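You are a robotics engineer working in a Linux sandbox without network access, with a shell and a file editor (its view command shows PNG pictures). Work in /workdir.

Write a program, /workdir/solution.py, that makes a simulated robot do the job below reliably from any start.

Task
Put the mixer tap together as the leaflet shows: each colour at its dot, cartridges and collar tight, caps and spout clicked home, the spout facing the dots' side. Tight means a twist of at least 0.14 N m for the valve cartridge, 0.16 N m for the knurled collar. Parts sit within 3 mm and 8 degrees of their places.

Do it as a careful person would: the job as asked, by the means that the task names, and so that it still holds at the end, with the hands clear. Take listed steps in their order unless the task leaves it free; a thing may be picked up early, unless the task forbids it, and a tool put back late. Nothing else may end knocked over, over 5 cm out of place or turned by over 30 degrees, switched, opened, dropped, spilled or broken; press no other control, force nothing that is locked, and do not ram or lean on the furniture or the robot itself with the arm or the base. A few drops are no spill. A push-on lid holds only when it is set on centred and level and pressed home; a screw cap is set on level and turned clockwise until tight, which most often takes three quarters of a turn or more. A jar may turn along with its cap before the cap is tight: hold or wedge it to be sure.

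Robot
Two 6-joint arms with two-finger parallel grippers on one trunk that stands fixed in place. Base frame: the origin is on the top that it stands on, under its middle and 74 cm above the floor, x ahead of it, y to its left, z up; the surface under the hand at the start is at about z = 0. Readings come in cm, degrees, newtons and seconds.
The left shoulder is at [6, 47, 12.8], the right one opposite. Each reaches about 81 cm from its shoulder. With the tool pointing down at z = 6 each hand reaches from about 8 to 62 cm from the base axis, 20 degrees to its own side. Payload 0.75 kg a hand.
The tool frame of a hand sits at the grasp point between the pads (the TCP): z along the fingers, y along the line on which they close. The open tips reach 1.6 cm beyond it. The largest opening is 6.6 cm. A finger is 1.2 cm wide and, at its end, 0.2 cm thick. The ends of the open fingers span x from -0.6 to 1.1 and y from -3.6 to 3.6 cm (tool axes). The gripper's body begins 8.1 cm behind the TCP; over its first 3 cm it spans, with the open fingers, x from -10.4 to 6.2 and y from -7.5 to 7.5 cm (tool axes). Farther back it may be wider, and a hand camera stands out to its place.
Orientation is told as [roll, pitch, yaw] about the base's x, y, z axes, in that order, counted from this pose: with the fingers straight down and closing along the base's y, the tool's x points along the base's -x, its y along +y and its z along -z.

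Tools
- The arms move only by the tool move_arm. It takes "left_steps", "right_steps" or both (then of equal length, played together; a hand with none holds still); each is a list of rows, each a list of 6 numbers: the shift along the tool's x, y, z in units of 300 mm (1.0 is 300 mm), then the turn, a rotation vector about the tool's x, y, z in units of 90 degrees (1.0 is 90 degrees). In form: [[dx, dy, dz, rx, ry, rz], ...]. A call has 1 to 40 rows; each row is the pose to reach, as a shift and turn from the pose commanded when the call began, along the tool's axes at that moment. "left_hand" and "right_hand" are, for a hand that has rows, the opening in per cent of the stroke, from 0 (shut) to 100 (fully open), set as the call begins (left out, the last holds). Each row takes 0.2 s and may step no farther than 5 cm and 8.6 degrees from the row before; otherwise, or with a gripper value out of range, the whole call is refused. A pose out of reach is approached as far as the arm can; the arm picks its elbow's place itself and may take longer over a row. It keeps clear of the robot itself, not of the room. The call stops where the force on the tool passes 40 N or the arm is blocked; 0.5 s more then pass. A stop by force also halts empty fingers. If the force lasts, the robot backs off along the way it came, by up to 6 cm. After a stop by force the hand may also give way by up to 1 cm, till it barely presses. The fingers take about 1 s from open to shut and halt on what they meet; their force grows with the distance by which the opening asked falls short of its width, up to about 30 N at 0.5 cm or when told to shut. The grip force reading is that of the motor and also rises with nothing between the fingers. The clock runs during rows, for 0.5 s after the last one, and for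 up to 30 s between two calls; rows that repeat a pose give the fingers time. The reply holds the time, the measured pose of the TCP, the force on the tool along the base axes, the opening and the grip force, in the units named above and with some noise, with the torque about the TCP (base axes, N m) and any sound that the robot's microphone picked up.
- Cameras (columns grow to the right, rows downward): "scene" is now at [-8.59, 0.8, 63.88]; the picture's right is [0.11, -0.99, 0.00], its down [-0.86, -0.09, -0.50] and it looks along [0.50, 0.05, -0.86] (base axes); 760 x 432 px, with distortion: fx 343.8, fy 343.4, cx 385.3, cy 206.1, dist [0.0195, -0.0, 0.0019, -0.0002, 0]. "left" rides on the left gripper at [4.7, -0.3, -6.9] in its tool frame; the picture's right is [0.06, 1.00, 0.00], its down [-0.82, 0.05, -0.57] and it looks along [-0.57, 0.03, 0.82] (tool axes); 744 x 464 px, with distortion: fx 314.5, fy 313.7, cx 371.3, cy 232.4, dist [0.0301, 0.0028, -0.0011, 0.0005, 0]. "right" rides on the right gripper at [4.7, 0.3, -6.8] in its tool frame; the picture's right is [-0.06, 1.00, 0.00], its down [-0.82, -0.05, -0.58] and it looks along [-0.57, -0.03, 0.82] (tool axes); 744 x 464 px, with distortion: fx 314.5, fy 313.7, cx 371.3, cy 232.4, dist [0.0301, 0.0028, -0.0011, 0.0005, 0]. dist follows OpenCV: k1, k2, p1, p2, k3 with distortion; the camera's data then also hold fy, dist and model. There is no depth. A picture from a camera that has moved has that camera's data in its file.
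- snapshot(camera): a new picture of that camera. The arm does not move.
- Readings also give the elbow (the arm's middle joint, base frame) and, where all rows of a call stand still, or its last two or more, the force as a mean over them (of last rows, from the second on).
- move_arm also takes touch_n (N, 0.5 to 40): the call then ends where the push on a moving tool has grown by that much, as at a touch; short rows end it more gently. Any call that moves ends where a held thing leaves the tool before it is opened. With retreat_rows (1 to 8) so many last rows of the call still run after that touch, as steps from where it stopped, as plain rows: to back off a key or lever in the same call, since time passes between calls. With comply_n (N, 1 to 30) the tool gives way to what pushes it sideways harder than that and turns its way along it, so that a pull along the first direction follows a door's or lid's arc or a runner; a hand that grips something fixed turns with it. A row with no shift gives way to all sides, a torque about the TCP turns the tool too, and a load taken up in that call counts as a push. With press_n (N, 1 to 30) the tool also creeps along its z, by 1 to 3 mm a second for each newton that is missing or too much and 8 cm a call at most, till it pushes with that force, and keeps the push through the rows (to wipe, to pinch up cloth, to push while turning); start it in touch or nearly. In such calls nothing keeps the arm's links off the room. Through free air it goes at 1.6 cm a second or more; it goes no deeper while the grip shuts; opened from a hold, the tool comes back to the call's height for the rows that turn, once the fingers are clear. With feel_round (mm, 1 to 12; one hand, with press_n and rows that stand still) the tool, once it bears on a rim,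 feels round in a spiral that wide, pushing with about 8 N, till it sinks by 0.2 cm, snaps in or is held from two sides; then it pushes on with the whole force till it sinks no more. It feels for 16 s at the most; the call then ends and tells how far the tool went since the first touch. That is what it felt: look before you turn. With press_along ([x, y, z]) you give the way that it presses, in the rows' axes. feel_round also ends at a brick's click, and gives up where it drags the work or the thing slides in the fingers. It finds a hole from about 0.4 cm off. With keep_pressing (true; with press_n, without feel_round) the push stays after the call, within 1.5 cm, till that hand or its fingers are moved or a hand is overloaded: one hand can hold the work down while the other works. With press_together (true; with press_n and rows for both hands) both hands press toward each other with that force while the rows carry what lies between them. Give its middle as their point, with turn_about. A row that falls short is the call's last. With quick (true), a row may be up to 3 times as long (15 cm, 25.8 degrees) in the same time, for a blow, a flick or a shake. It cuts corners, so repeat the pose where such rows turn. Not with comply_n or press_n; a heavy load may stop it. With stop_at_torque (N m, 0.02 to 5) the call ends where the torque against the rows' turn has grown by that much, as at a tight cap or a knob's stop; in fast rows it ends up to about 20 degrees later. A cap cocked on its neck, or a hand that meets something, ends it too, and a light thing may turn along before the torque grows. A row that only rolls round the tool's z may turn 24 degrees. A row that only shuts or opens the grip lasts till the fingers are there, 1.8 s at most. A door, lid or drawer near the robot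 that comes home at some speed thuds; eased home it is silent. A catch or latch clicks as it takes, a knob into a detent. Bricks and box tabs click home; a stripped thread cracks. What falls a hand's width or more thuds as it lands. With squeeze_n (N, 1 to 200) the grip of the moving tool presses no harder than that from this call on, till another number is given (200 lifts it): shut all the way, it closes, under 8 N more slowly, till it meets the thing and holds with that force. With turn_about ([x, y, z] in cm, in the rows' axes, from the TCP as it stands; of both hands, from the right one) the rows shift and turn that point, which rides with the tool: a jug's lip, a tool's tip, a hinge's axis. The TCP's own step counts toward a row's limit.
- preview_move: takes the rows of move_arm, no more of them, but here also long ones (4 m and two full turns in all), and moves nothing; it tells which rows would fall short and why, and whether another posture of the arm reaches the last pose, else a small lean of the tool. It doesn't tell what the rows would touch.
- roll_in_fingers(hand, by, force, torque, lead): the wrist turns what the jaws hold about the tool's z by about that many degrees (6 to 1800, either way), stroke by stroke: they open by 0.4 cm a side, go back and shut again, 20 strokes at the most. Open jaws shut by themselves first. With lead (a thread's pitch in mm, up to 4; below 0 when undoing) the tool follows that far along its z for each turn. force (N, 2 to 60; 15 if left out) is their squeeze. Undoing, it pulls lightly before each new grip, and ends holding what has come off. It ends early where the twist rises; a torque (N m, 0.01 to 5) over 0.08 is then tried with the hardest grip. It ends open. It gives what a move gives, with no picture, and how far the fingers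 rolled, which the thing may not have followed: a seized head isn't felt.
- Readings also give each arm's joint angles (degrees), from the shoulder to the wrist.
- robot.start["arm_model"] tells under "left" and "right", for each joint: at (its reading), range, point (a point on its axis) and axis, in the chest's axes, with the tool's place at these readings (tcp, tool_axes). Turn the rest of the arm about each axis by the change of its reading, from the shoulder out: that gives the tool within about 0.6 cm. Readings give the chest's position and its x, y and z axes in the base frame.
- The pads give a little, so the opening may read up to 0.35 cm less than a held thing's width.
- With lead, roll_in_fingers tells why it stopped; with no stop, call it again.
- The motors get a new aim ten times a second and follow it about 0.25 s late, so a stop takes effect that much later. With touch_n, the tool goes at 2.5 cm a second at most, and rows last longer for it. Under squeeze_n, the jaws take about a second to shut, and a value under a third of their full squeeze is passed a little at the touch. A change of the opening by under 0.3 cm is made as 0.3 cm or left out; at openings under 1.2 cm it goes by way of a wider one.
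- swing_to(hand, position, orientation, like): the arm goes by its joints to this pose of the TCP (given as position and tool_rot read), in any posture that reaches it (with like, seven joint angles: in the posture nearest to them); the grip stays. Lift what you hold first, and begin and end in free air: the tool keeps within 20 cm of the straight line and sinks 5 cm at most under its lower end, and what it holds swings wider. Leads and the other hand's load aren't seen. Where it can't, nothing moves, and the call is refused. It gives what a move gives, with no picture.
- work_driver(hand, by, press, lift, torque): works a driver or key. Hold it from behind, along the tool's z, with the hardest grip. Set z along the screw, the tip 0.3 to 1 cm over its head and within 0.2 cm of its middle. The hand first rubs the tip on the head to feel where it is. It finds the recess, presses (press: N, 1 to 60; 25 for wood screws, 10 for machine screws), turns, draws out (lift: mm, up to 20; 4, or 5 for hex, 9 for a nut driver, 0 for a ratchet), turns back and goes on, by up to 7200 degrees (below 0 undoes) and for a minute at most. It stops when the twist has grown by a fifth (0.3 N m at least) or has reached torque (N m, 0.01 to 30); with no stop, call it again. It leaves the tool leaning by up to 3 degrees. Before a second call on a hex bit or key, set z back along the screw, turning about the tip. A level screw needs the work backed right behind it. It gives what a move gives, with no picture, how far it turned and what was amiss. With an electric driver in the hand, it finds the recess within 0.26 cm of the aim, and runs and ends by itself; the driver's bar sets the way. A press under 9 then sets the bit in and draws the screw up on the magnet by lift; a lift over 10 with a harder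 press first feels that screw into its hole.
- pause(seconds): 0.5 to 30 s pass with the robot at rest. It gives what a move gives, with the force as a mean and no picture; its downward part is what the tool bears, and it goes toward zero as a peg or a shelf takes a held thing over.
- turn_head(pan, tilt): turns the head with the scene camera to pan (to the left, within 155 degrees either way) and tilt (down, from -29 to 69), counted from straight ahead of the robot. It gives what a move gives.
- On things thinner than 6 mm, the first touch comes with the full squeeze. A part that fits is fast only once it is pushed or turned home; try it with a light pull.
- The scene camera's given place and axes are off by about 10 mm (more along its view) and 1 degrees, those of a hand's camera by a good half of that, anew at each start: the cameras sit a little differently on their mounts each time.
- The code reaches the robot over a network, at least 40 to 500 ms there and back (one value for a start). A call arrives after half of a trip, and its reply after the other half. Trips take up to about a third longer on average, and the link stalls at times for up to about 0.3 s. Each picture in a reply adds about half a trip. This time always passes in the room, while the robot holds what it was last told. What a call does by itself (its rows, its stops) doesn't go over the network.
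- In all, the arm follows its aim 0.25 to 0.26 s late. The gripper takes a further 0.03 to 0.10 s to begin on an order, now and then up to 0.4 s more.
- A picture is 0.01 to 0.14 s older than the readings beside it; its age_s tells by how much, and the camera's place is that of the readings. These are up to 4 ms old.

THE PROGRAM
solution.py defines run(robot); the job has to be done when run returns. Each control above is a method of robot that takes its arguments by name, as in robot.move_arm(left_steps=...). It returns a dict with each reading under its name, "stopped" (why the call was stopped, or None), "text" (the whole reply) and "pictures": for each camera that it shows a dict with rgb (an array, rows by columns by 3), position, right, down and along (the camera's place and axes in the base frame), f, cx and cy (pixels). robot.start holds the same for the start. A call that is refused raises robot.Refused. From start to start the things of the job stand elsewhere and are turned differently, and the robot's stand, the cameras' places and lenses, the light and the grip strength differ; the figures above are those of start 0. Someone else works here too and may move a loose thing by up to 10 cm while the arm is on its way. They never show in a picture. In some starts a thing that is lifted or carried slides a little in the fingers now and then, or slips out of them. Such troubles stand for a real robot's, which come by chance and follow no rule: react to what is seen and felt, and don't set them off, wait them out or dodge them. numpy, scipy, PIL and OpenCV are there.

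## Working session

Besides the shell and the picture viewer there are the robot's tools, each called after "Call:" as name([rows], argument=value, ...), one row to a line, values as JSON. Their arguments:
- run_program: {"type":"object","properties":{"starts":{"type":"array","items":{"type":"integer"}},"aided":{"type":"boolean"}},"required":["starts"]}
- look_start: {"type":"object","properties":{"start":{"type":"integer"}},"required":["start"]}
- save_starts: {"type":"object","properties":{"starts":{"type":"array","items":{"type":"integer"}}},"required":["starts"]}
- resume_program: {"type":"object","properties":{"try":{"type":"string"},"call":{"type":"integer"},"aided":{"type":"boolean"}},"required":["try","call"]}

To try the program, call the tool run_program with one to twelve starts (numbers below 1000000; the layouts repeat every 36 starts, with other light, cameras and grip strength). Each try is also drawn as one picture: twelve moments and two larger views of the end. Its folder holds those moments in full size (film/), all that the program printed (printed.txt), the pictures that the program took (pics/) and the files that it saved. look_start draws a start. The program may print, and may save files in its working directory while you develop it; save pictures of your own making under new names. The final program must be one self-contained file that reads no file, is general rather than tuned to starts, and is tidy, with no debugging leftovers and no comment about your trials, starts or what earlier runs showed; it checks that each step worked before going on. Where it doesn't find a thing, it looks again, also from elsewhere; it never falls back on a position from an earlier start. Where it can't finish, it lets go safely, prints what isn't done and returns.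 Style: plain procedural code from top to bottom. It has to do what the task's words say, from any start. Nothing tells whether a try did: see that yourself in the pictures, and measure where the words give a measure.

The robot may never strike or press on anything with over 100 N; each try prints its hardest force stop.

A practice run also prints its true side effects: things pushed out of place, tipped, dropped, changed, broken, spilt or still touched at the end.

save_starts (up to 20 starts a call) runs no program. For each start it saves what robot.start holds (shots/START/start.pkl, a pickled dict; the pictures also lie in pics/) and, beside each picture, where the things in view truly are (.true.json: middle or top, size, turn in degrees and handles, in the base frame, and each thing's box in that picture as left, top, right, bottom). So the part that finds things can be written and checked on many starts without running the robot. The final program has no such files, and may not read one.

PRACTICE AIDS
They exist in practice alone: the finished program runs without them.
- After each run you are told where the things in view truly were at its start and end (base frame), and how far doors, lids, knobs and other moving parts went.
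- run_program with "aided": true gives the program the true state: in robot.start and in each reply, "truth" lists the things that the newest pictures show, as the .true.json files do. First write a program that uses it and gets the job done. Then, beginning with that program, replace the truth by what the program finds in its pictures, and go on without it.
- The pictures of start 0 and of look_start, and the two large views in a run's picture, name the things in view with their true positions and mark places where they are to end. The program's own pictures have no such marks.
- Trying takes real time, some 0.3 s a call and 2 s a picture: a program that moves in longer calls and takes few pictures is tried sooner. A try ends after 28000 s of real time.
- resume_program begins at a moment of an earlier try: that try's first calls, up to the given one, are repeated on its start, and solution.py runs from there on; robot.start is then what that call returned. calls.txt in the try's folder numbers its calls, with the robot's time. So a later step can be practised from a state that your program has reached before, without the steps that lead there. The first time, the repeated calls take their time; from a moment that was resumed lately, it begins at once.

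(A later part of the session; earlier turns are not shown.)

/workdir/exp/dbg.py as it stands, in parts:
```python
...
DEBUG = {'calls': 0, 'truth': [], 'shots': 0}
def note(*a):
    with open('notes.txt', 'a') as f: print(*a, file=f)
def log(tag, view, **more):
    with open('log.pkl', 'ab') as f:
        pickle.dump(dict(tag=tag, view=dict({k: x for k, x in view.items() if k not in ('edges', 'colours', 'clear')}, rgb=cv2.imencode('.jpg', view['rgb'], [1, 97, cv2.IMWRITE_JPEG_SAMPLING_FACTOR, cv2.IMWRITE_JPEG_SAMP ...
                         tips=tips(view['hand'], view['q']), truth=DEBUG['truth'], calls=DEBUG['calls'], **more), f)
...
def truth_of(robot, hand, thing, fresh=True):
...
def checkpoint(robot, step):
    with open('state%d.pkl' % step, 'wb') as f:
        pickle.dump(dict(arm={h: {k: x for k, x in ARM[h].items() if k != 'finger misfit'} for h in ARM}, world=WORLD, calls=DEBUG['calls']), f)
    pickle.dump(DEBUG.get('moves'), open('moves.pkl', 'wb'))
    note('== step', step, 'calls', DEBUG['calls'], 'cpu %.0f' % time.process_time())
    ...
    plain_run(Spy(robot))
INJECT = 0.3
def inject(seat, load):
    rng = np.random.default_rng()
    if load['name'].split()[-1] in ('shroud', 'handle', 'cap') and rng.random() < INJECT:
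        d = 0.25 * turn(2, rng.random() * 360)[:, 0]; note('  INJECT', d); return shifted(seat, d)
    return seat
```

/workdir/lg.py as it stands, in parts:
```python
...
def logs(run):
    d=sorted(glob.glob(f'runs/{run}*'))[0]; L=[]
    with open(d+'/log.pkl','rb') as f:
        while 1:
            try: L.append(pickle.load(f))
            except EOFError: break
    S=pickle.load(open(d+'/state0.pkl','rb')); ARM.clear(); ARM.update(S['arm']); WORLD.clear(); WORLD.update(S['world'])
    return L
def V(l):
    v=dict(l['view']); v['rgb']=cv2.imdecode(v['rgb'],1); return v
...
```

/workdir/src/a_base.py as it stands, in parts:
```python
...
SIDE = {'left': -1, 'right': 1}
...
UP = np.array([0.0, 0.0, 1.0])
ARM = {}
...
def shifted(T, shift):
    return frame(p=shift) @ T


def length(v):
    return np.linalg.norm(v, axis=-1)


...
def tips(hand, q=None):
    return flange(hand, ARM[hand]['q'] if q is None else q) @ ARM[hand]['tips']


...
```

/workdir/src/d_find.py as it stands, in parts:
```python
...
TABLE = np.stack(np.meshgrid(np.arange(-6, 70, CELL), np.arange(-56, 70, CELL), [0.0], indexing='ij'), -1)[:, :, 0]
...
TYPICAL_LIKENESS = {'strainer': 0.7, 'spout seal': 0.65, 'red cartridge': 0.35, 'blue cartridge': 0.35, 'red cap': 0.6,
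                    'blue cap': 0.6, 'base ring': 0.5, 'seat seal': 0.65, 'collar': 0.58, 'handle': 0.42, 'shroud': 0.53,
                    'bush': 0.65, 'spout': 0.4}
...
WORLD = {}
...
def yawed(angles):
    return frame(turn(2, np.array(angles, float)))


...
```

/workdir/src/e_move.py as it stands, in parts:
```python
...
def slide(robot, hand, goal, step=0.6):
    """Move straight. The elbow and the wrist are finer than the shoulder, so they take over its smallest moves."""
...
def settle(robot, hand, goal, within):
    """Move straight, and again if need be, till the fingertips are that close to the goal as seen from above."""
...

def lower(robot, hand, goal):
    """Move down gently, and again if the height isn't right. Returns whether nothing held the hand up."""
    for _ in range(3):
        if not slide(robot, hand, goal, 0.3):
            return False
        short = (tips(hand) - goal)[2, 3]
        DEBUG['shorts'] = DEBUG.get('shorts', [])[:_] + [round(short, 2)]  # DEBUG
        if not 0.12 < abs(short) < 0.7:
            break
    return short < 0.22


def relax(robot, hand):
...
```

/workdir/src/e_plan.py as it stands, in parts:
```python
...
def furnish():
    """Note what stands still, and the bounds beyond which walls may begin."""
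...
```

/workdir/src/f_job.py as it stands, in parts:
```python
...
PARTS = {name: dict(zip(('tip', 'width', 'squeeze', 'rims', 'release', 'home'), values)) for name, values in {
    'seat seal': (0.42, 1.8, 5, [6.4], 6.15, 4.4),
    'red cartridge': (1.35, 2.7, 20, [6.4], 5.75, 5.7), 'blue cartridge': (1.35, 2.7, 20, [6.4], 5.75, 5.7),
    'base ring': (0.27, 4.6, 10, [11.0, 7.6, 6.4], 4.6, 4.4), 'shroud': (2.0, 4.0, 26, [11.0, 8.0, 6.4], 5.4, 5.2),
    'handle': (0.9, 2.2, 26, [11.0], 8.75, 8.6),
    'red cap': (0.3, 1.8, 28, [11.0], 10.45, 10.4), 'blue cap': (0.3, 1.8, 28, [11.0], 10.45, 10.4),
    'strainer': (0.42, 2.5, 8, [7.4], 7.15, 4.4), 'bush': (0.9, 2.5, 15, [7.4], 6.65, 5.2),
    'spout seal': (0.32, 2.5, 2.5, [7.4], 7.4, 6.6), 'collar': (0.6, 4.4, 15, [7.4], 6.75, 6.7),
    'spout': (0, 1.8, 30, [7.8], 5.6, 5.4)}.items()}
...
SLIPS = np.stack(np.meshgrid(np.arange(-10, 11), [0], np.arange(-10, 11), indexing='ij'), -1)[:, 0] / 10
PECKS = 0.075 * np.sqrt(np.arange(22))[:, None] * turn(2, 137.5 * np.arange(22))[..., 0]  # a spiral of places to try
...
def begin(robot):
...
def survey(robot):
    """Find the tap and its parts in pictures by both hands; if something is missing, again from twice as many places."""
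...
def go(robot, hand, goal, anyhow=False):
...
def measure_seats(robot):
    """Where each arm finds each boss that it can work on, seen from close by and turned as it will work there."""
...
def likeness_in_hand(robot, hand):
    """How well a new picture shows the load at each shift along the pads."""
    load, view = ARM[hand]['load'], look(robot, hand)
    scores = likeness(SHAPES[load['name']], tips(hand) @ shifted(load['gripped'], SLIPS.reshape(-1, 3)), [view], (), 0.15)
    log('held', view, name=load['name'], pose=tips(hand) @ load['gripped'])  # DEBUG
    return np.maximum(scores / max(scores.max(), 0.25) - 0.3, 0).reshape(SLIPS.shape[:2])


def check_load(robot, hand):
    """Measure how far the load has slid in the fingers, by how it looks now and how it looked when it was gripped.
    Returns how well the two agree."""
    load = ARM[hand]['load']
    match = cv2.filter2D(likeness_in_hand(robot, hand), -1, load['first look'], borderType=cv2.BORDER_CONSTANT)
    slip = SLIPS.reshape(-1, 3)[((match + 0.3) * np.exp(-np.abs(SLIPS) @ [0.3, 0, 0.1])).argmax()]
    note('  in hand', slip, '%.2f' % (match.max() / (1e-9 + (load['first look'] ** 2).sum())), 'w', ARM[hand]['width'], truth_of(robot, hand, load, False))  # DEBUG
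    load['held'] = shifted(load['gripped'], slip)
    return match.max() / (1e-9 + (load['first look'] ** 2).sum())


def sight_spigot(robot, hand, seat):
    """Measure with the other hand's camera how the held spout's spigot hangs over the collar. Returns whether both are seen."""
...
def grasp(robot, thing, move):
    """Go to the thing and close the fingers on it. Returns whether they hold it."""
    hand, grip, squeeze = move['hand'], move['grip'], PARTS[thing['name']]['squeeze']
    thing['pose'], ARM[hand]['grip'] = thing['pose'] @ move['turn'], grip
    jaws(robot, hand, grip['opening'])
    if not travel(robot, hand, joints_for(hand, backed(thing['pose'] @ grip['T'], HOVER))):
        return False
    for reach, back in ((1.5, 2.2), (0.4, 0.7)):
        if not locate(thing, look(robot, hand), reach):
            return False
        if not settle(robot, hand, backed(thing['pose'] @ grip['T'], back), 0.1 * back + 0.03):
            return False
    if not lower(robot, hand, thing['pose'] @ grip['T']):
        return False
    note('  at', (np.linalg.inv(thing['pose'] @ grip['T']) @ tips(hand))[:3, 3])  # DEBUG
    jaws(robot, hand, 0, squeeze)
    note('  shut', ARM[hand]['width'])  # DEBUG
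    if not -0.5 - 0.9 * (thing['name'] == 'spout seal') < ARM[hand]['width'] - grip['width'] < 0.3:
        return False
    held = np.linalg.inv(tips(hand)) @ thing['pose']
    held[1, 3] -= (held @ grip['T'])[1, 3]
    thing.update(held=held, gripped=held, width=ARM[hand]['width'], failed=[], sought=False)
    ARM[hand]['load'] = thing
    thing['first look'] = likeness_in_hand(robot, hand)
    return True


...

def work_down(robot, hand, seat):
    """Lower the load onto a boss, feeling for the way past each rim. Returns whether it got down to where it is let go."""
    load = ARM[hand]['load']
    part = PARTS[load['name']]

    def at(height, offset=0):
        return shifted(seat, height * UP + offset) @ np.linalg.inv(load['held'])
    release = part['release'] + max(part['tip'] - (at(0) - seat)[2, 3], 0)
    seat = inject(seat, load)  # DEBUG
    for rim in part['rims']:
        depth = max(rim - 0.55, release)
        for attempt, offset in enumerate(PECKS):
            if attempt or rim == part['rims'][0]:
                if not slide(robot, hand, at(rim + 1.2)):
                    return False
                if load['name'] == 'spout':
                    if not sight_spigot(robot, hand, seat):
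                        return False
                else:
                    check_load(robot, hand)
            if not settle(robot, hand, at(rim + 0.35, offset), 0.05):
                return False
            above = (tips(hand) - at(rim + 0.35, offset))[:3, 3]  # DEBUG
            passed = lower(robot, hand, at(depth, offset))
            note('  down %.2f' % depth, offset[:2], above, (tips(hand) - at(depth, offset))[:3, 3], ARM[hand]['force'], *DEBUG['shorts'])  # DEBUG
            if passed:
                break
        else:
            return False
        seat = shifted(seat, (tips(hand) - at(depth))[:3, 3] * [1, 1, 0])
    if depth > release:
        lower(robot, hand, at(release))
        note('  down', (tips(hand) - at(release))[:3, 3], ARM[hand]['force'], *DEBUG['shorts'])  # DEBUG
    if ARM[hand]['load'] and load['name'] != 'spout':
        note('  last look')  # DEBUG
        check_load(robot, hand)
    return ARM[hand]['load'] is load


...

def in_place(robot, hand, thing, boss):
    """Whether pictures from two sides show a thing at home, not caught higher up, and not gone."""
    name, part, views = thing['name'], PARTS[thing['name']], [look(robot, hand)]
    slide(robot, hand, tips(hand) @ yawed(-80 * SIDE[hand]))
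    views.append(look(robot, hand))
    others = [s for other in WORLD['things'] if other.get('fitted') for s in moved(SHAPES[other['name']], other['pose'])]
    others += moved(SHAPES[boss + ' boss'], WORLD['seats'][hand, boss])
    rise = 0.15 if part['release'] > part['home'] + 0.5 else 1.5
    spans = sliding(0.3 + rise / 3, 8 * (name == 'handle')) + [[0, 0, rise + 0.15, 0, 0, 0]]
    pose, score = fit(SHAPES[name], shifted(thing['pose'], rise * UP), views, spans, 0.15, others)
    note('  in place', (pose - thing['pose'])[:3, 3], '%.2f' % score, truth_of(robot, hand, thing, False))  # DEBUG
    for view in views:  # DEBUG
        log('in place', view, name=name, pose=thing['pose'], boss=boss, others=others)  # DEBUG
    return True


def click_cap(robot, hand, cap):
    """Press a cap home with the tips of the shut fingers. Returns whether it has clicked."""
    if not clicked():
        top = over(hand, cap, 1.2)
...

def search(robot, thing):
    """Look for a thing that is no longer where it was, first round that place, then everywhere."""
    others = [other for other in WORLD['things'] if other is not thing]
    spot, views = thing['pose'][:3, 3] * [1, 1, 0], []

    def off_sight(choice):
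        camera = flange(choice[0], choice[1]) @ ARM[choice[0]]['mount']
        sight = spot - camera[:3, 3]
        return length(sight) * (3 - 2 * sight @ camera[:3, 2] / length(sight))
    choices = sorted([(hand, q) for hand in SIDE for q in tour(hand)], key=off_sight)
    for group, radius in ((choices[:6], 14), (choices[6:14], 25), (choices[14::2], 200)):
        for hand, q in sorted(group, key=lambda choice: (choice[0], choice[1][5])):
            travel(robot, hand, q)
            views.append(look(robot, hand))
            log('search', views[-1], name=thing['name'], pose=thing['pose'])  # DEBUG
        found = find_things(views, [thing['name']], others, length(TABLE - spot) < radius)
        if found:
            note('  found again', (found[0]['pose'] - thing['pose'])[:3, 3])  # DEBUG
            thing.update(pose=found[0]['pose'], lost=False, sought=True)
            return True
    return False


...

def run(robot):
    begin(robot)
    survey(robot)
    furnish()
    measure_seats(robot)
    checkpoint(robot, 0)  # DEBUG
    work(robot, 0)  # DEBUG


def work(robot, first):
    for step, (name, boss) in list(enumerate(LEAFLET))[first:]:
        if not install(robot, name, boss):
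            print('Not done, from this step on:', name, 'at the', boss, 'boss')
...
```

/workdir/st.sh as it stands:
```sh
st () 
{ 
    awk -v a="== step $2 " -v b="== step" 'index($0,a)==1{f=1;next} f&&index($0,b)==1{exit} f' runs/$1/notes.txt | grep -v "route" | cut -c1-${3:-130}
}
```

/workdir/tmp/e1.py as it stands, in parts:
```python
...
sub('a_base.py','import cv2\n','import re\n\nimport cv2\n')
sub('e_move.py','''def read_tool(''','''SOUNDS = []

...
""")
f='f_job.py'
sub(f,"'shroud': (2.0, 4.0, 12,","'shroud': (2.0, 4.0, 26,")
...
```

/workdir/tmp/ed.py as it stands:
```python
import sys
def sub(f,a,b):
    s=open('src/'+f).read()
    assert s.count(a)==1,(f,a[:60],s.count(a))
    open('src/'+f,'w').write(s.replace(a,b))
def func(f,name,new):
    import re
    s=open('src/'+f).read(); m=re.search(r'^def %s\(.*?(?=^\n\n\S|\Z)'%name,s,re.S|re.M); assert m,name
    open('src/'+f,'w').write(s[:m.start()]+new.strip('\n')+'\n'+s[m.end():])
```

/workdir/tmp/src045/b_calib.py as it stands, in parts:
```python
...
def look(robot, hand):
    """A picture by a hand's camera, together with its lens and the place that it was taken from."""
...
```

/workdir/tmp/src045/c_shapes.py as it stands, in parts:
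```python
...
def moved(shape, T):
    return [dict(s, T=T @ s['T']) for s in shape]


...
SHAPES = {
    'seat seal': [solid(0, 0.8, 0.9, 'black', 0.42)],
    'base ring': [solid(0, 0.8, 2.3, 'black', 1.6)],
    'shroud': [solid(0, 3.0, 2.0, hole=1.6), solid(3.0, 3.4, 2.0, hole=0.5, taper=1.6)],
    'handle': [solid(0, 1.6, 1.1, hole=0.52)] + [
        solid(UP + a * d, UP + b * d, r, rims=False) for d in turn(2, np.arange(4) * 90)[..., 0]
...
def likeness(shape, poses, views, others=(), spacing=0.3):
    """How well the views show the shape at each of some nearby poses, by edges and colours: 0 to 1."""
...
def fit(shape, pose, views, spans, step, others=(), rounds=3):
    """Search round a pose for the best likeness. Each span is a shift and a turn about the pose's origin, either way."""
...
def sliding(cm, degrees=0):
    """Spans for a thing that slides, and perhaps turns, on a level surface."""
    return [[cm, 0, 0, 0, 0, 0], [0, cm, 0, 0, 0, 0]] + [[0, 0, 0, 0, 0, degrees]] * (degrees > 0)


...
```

View /workdir/tmp/m.png

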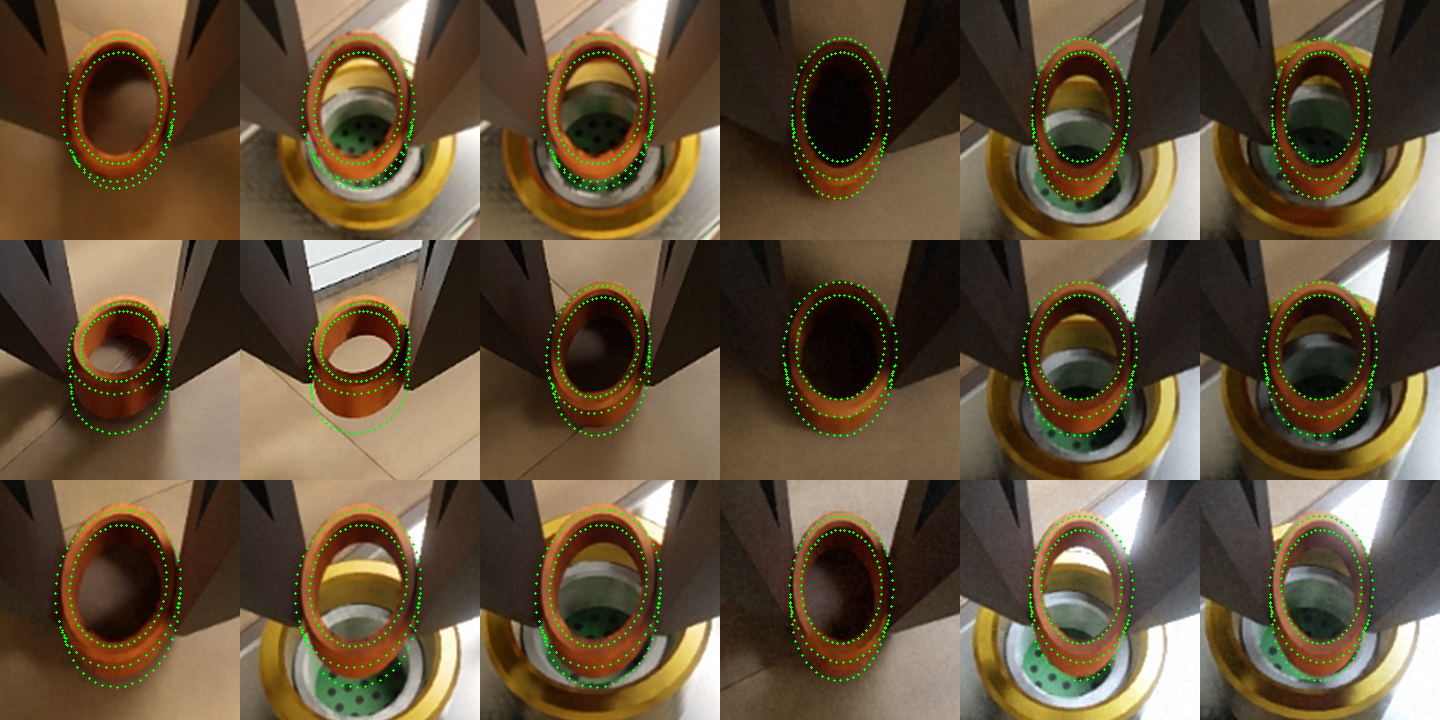

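```bash
cd /workdir; cat t34.py; . ./st.sh; st 046_start82 12 150; st 046_start82 14 150; python3 - <<'EOF'
from lg import *
L=logs('046_start82'); l=[l for l in L if l['tag']=='held'][1]; print([ (t['name'],t['centre'],t.get('yaw')) for t in l['truth']])
EOF
```

```text
from lg import *
import collections
D=collections.defaultdict(list)
for d in sorted(glob.glob(f'runs/{sys.argv[1]}*')):
    L=logs(d[5:]); ax={}
    for b,y in WORLD['bosses'].items():
        p=(WORLD['tap']@frame(p=[0,y,0]))[:2,3]
        c=[t['centre'][:2] for l in L[::3] for t in l['truth'] if length(np.array(t['centre'][:2])-p)<1.8 and t['name'] in('valve cartridge','knurled collar','index cap') and t['tilt']<1 and t['centre'][2] in(8.1,7.1,10.9,11.0)]
        if c: ax[b]=np.median(c,0)
    for i,l in enumerate(L):
        if l['tag']=='held' and i and L[i-1]['tag']=='held' and L[i-2]['tag']=='locate' and l['pose'][2,3]>7 and l['name']!='spout':
            h=l['view']['hand']; b=min(ax,key=lambda b:length(ax[b]-l['pose'][:2,3])) if ax else 0
            if not b or (h,b) not in WORLD['seats']: continue
            tt=[t for t in l['truth'] if t['name'].split()[-1]==l['name'].split()[-1] and length(np.array(t['centre'][:2])-ax[b])<1.5 and t['centre'][2]>7.5]
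            if not tt: continue
            t=max(tt,key=lambda t:t['centre'][2]); e=(np.array(t['centre'][:2])-ax[b])-(l['pose'][:2,3]-WORLD['seats'][h,b][:2,3])
            hh={'seat seal':.4,'strainer':.4,'spout seal':.4,'bush':.7,'base ring':.4,'shroud':1.7,'handle':.8,'collar':.9}.get(l['name'],.6 if 'cap' in l['name'] else 2.9)
            ez=t['centre'][2]-hh-(l['pose'][2,3]-WORLD['seats'][h,b][2,3])
            D[l['name'].replace('red ','').replace('blue ','')].append(np.r_[e@l['tips'][:2,:2],ez])
for n,v in D.items():
    v=np.array(v); print('%-11s'%n,len(v),'mean',v.mean(0),'sd',v.std(0),'x',np.sort(v[:,0])[[0,1,-2,-1]])
print(np.array(D['spout seal']).T)
v=np.concatenate([v for v in D.values()]); print(np.corrcoef(v.T))
strainer middle left [48.12  2.15] cost 0.6 head -45 pitch -10 w 2.5 
  locate [ 0.07 -0.02  0.  ] 0.38
  locate [0.02 0.08 0.  ] 0.42
  FAILED [48.3   2.11  0.77] 
strainer middle left [48.2  2.2] cost 1.3 head 105 pitch 10 w 2.5 
  locate [-0.16 -0.05  0.  ] 0.71
  locate [ 0.   -0.02  0.  ] 0.71
  at [-0.07 -0.01  0.25]
  shut 2.48
  in hand [0. 0. 0.] 1.07 w 2.48 [34.6, 2.8, 8.7] tilt 0 yaw -1.0
  down 7.34 [0. 0.] [ 0.04 -0.02 -0.04] [ 0.06 -0.03  0.19] [-3.   5.8 -1.3] 0.31 0.2 0.19
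  last look
  in hand [0.7 0.  0. ] 1.28 w 2.48 [34.5, 2.9, 7.8] tilt 0 yaw -1.0
  placed [34.4, 2.9, 4.8] tilt 180 yaw 62.0
  in place [-0.05 -0.04  0.19] 0.55 [34.4, 2.9, 4.8] tilt 180 yaw 62.0
spout seal middle left [31.02 50.52] cost 0.0 head -0 pitch 0 w 2.5 
  locate [0.07 0.09 0.  ] 0.83
  locate [-0.02  0.02  0.  ] 0.78
  at [ 0.04 -0.02  0.  ]
  shut 1.6
  in hand [0.3 0.  0. ] 0.47 w 1.6 [34.5, 2.9, 8.8] tilt 0 yaw 120.0
  down 7.40 [0. 0.] [ 0.01 -0.04  0.09] [-0.04 -0.02  0.05] [-2.1  2.  -1. ] 0.13 0.05
  last look
  in hand [0.2 0.  0. ] 0.42 w 1.6 [34.7, 2.6, 7.5] tilt 19 yaw 119.0
  placed [34.6, 2.9, 7.4] tilt 58 yaw 135.0
  tamp [-0.01 -0.1   0.31] [-2.2  3.7 -0.9] 1.84 0.3 0.29 0.31
  in place [0.   0.14 0.55] 0.35 [34.6, 3.0, 7.4] tilt 53 yaw 89.0
[('seat seal', [34.4, 10.4, 8.1], -47.0), ('base ring', [25.4, 16.5, 0.4], 70.0), ('valve shroud', [10.2, 9.0, 1.7], 98.0), ('cross handle', [22.8, 34.8, 0.8], 157.0), ('seat seal', [17.1, -11.9, 0.4], -167.0), ('base ring', [21.9, -5.9, 0.4], -67.0), ('valve shroud', [37.5, -14.5, 1.7], -76.0), ('cross handle', [33.5, -24.7, 0.8], -93.0), ('flow strainer', [48.5, 2.4, 0.4], 149.0), ('spout bush', [21.5, -16.9, 0.7], -99.0), ('spout seal', [31.2, 50.8, 0.4], 162.0), ('valve cartridge', [48.8, 27.8, 1.4], -110.0), ('index cap', [15.7, -18.6, 0.6], 78.0), ('valve cartridge', [48.2, 42.1, 1.4], -58.0), ('index cap', [19.7, 24.2, 0.6], -169.0), ('knurled collar', [38.7, 39.9, 0.9], 106.0)]
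```

```bash
cd /workdir; python3 - <<'EOF'
import glob,re,collections,numpy as np
D=collections.defaultdict(list); S=collections.defaultdict(list)
names=['seat seal','red cartridge','blue cartridge','base ring','shroud','handle','red cap','blue cap','strainer','bush','spout seal','collar','spout']
for d in sorted(glob.glob('runs/046*')):
    n=None
    for l in open(d+'/notes.txt'):
        for k in names:
            if l.startswith(k): n=k;break
        if l.startswith('  in place'):
            v=np.array(re.findall(r'\[(.*?)\]',l)[0].split(),float); D[n].append((float(l.split(']')[1].split()[0]),v[2],np.hypot(*v[:2])))
        if l.startswith('  at ['): S[n].append(float(re.findall(r'\[(.*?)\]',l)[0].split()[2]))
np.set_printoptions(precision=2,suppress=True,linewidth=200)
for n,v in D.items():
    v=np.array(v); print(n,len(v),'score',np.sort(v[:,0])[[0,1,2,3,len(v)//2]],'z',np.sort(v[:,1])[[0,1,len(v)//2,-3,-2,-1]],'xy',np.sort(v[:,2])[[len(v)//2,-2,-1]])
a=np.concatenate(list(S.values())); print('grasp depth',len(a),np.percentile(a,[0,1,5,25,50,75,95,99,100]))
EOF
python3 lg.py 046_start82 "t=='in place'" 24; cp tmp/m.png tmp/m1.png
```

```text
seat seal 24 score [0.2  0.24 0.28 0.3  0.44] z [-0.32 -0.32 -0.11  0.16  0.16  0.55] xy [0.12 0.22 0.24]
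base ring 22 score [0.32 0.33 0.35 0.35 0.43] z [-0.32 -0.2   0.07  0.49  0.64  1.48] xy [0.15 0.25 0.31]
shroud 22 score [0.41 0.46 0.46 0.46 0.54] z [-0.32 -0.32 -0.17 -0.05 -0.01  0.08] xy [0.1  0.22 0.24]
handle 22 score [0.37 0.38 0.38 0.4  0.42] z [-0.32 -0.32 -0.17  0.08  0.09  0.12] xy [0.08 0.16 0.22]
strainer 11 score [0.21 0.24 0.3  0.31 0.4 ] z [-0.19 -0.17 -0.1   0.13  0.19  0.31] xy [0.08 0.13 0.14]
bush 11 score [0.57 0.61 0.65 0.65 0.7 ] z [-0.21 -0.16 -0.06  0.03  0.1   0.11] xy [0.1  0.17 0.24]
spout seal 11 score [0.35 0.41 0.44 0.45 0.74] z [-0.2  -0.19 -0.11  0.08  0.12  0.55] xy [0.15 0.23 0.32]
grasp depth 306 [-0.28 -0.15 -0.1  -0.03  0.02  0.06  0.11  0.13  0.27]
```

View /workdir/tmp/m1.png

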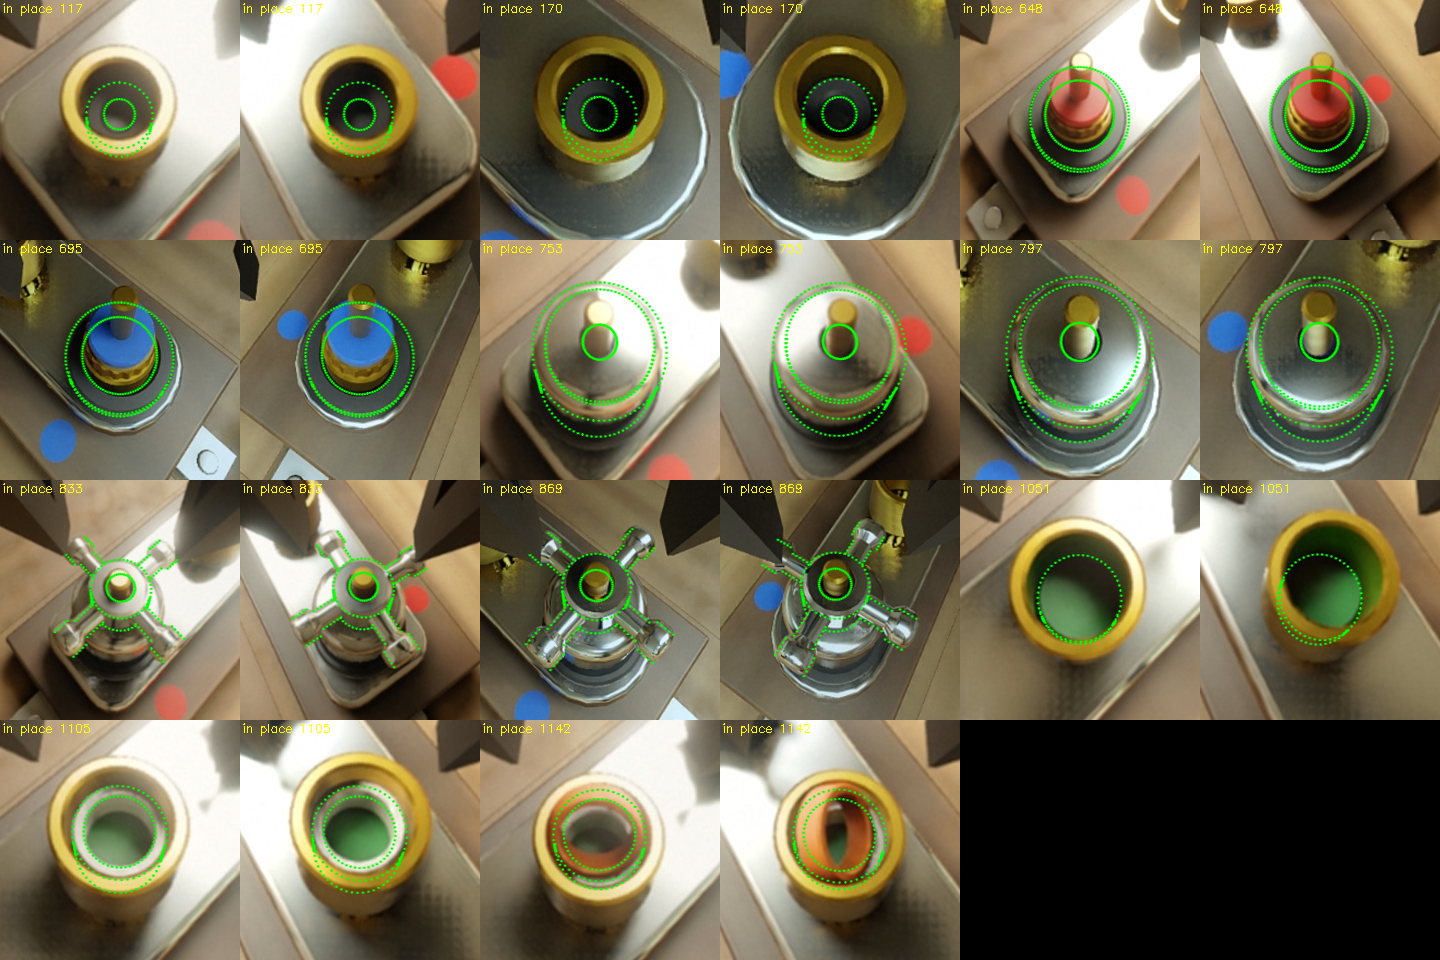

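```bash
cd /workdir; cat > t37.py <<'EOF'
from lg import *
import collections
D=collections.defaultdict(list)
for d in sorted(glob.glob(f'runs/{sys.argv[1]}*')):
    L=[l for l in logs(d[5:]) if l['tag']=='in place']
    for a,b in zip(L[::2],L[1::2]):
        n=a['name']; vs=[V(a),V(b)]; t=8*(n=='handle')
        h=fit(SHAPES[n],a['pose'],vs,sliding(.3,t)+[[0,0,.3,0,0,0]],.15,a['others'])
        r=fit(SHAPES[n],shifted(a['pose'],1.9*UP),vs,sliding(.6,t)+[[0,0,1.1,0,0,0]],.2,a['others'],2)
        tr=[t for t in b['truth'] if t['name'].split()[-1]==n.split()[-1] and ('seat' in t['name'])==('seat' in n)]
        tr=min(tr,key=lambda t:length(np.array(t['centre'][:2])-a['pose'][:2,3])) if tr else {'tilt':-1}
        D[n].append((h[1],r[1],(r[0]-a['pose'])[2,3],tr['tilt']))
for n,v in D.items():
    v=np.array(v); k=np.argsort(-v[:,1]/v[:,0])[:5]; print(n,'home min',np.sort(v[:,0])[:3],'worst',' '.join('%.2f/%.2f z%.1f t%d'%tuple(x) for x in v[k]),'| tilted',v[v[:,3]>8].tolist() and v[v[:,3]>8])
EOF
python3 t37.py 046
```

```text
seat seal home min [0.22 0.24 0.27] worst 0.24/0.29 z1.3 t0 0.33/0.40 z1.3 t0 0.35/0.41 z1.4 t0 0.27/0.31 z0.7 t0 0.37/0.39 z1.8 t43 | tilted [[ 0.37  0.39  1.75 43.  ]]
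base ring home min [0.32 0.34 0.35] worst 0.35/0.32 z0.7 t0 0.36/0.32 z0.7 t0 0.64/0.57 z0.7 t0 0.62/0.55 z0.7 t0 0.61/0.54 z0.7 t0 | tilted []
shroud home min [0.41 0.46 0.46] worst 0.59/0.54 z0.7 t0 0.53/0.46 z0.7 t0 0.59/0.51 z0.7 t0 0.56/0.48 z0.7 t0 0.53/0.44 z0.7 t0 | tilted []
handle home min [0.37 0.38 0.39] worst 0.42/0.37 z0.7 t0 0.43/0.35 z0.7 t0 0.42/0.33 z0.7 t0 0.43/0.33 z0.7 t0 0.42/0.29 z0.7 t0 | tilted []
strainer home min [0.23 0.26 0.3 ] worst 0.23/0.40 z2.5 t0 0.26/0.38 z2.7 t0 0.41/0.53 z2.6 t0 0.31/0.39 z2.3 t0 0.31/0.37 z3.0 t0 | tilted [[  0.55   0.54   2.34 180.  ]]
bush home min [0.58 0.61 0.65] worst 0.76/0.52 z0.7 t0 0.58/0.35 z1.8 t0 0.66/0.39 z0.7 t0 0.69/0.39 z0.7 t0 0.71/0.39 z0.7 t0 | tilted []
spout seal home min [0.34 0.42 0.43] worst 0.34/0.32 z0.7 t53 0.48/0.44 z0.7 t0 0.44/0.40 z0.7 t38 0.42/0.37 z0.8 t0 0.72/0.57 z0.7 t0 | tilted [[ 0.44  0.4   0.65 38.  ]
 [ 0.34  0.32  0.73 53.  ]]
```

```bash
cd /workdir; cat > tmp/e51.py <<'EOF'
from ed import *
sub('f_job.py',"'seat seal': (0.42, 1.8, 5, [6.4], 6.15, 4.4),","'seat seal': (0.45, 1.8, 5, [6.4], 5.97, 4.4),")
sub('f_job.py',"'strainer': (0.42, 2.5, 8, [7.4], 7.15, 4.4)","'strainer': (0.45, 2.5, 10, [7.4], 6.97, 4.4)")
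sub('f_job.py',"'spout seal': (0.32, 2.5, 2.5, [7.4], 7.4, 6.6)","'spout seal': (0.4, 2.5, 2.5, [7.4], 7.08, 6.6)")
sub('f_job.py',"""    scores = likeness(SHAPES[load['name']], tips(hand) @ shifted(load['gripped'], SLIPS.reshape(-1, 3)), [view], (), 0.15)
""","""    squash = np.diag([1, (ARM[hand]['width'] + 0.1) / PARTS['spout seal']['width'] if load['name'] == 'spout seal' else 1, 1, 1])
    scores = likeness(SHAPES[load['name']], tips(hand) @ shifted(squash @ load['gripped'], SLIPS.reshape(-1, 3)), [view], (), 0.15)
""")
func('f_job.py','check_load','''
def check_load(robot, hand):
    """Measure how far the load has slid in the fingers, by how it looks now and how it looked when it was gripped."""
    load = ARM[hand]['load']
    match = cv2.filter2D(likeness_in_hand(robot, hand), -1, load['first look'], borderType=cv2.BORDER_CONSTANT)
    slip = SLIPS.reshape(-1, 3)[((match + 0.3) * np.exp(-np.abs(SLIPS) @ [0.3, 0, 0.1])).argmax()]
    note('  in hand', slip, '%.2f' % (match.max() / (1e-9 + (load['first look'] ** 2).sum())), 'w', ARM[hand]['width'], truth_of(robot, hand, load, False))  # DEBUG
    load['held'] = shifted(load['gripped'], slip)
''')
func('e_move.py','lower','''
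def lower(robot, hand, goal):
    """Move down gently, and again if the height isn't right. Returns how far above the goal the hand is held up."""
    for attempt in range(4):
        if not slide(robot, hand, goal, 0.3):
            return np.inf
        short = (tips(hand) - goal)[2, 3]
        DEBUG['shorts'] = DEBUG.get('shorts', [])[:attempt] + [round(short, 2)]  # DEBUG
        if not 0.12 < abs(short) < 0.7 or short > 0 and attempt == 2:
            break
    return short
''')
sub('f_job.py',"""    if not lower(robot, hand, thing['pose'] @ grip['T']):
        return False
""","""    if abs(lower(robot, hand, thing['pose'] @ grip['T'])) > 0.22:
        return False
""")
func('f_job.py','work_down','''
def work_down(robot, hand, seat):
    """Lower the load onto a boss, feeling for the way past each rim. Returns whether it got down to where it is let go."""
    load = ARM[hand]['load']
    part = PARTS[load['name']]

    def at(height, offset=0):
        return shifted(seat, height * UP + offset) @ np.linalg.inv(load['held'])
    seat = inject(seat, load)  # DEBUG
    for rim in part['rims']:
        for attempt, offset in enumerate(PECKS):
            if attempt or rim == part['rims'][0]:
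                if not slide(robot, hand, at(rim + 1.2)):
                    return False
                if load['name'] != 'spout':
                    check_load(robot, hand)
                elif not sight_spigot(robot, hand, seat):
                    return False
            release = part['release'] + max(part['tip'] - (at(0) - seat)[2, 3], 0)  # the fingertips go no lower than planned
            depth = max(rim - 0.55, release)
            if depth > rim - 0.15 or not settle(robot, hand, at(rim + 0.35, offset), 0.05):
                return False
            above = (tips(hand) - at(rim + 0.35, offset))[:3, 3]  # DEBUG
            short = lower(robot, hand, at(depth, offset))
            note('  down %.2f' % depth, offset[:2], above, (tips(hand) - at(depth, offset))[:3, 3], ARM[hand]['force'], *DEBUG['shorts'])  # DEBUG
            if short < 0.2 + 0.01 * attempt:
                break
        else:
            return False
        seat = shifted(seat, (tips(hand) - at(depth))[:3, 3] * [1, 1, 0])
    if depth > release:
        lower(robot, hand, at(release))
        note('  down', (tips(hand) - at(release))[:3, 3], ARM[hand]['force'], *DEBUG['shorts'])  # DEBUG
    if ARM[hand]['load'] and load['name'] != 'spout':  # DEBUG
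        log('last', look(robot, hand), name=load['name'], pose=tips(hand) @ load['held'])  # DEBUG
        note('  last', truth_of(robot, hand, load, False))  # DEBUG
    return ARM[hand]['load'] is load
''')
func('f_job.py','in_place','''
def in_place(robot, hand, thing, boss):
    """Whether pictures from two sides show a thing at home. If not, note that it is caught higher up, or gone."""
    name, views = thing['name'], [look(robot, hand)]
    slide(robot, hand, tips(hand) @ yawed(-80 * SIDE[hand]))
    views.append(look(robot, hand))
    others = [s for other in WORLD['things'] if other.get('fitted') for s in moved(SHAPES[other['name']], other['pose'])]
    others += moved(SHAPES[boss + ' boss'], WORLD['seats'][hand, boss])
    turns = 8 * (name == 'handle')
    home = fit(SHAPES[name], thing['pose'], views, sliding(0.3, turns) + [[0, 0, 0.3, 0, 0, 0]], 0.15, others)[1]
    pose, caught = fit(SHAPES[name], shifted(thing['pose'], 2.5 * UP), views, sliding(0.6, turns) + [[0, 0, 1.7, 0, 0, 0]], 0.2, others, 2)
    note('  in place %.2f caught %.2f' % (home, caught), (pose - thing['pose'])[:3, 3], truth_of(robot, hand, thing, False))  # DEBUG
    for view in views:  # DEBUG
        log('in place', view, name=name, pose=thing['pose'], boss=boss, others=others)  # DEBUG
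    if caught > max(1.1 * home, 0.9 * TYPICAL_LIKENESS[name]):
        thing['pose'] = pose
        return False
    return home > 0.4 * TYPICAL_LIKENESS[name] or not search(robot, thing, sure=True)
''')
sub('f_job.py','''def search(robot, thing):
    """Look for a thing that is no longer where it was, first round that place, then everywhere."""''','''def search(robot, thing, gone=True):
    """Look for a thing round its last place; if it is known to be gone from there, then farther off and less choosily."""''')
sub('f_job.py',"not search(robot, thing, sure=True)","not search(robot, thing, gone=False)")
sub('f_job.py',"""(choices[14::2], 200)):""","""(choices[14::2], 200))[:3 if gone else 1]:""")
sub('f_job.py',"""others, length(TABLE - spot) < radius)
""","""others, length(TABLE - spot) < radius, standards=(0.75, 0.45)[:1 + gone])
""")
func('f_job.py','run','''
def run(robot):
    begin(robot)
    survey(robot)
    if 'tap' not in WORLD:
        print('Not done: the tap body was not found, so no part is fitted.')
        return
    furnish()
    measure_seats(robot)
    checkpoint(robot, 0)  # DEBUG
    work(robot, 0)  # DEBUG
''')
EOF
PYTHONPATH=tmp python3 tmp/e51.py; sed -i 's/^INJECT = 0.3/INJECT = 0/' exp/dbg.py; grep -n "lower(" src/*.py; sh build.sh
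```

```text
src/e_move.py:124:def lower(robot, hand, goal):
src/f_job.py:187:    if abs(lower(robot, hand, thing['pose'] @ grip['T'])) > 0.22:
src/f_job.py:215:            lower(robot, hand, place @ np.linalg.inv(load['held']))
src/f_job.py:256:            short = lower(robot, hand, at(depth, offset))
src/f_job.py:264:        lower(robot, hand, at(release))
src/f_job.py:299:        lower(robot, hand, top)
```

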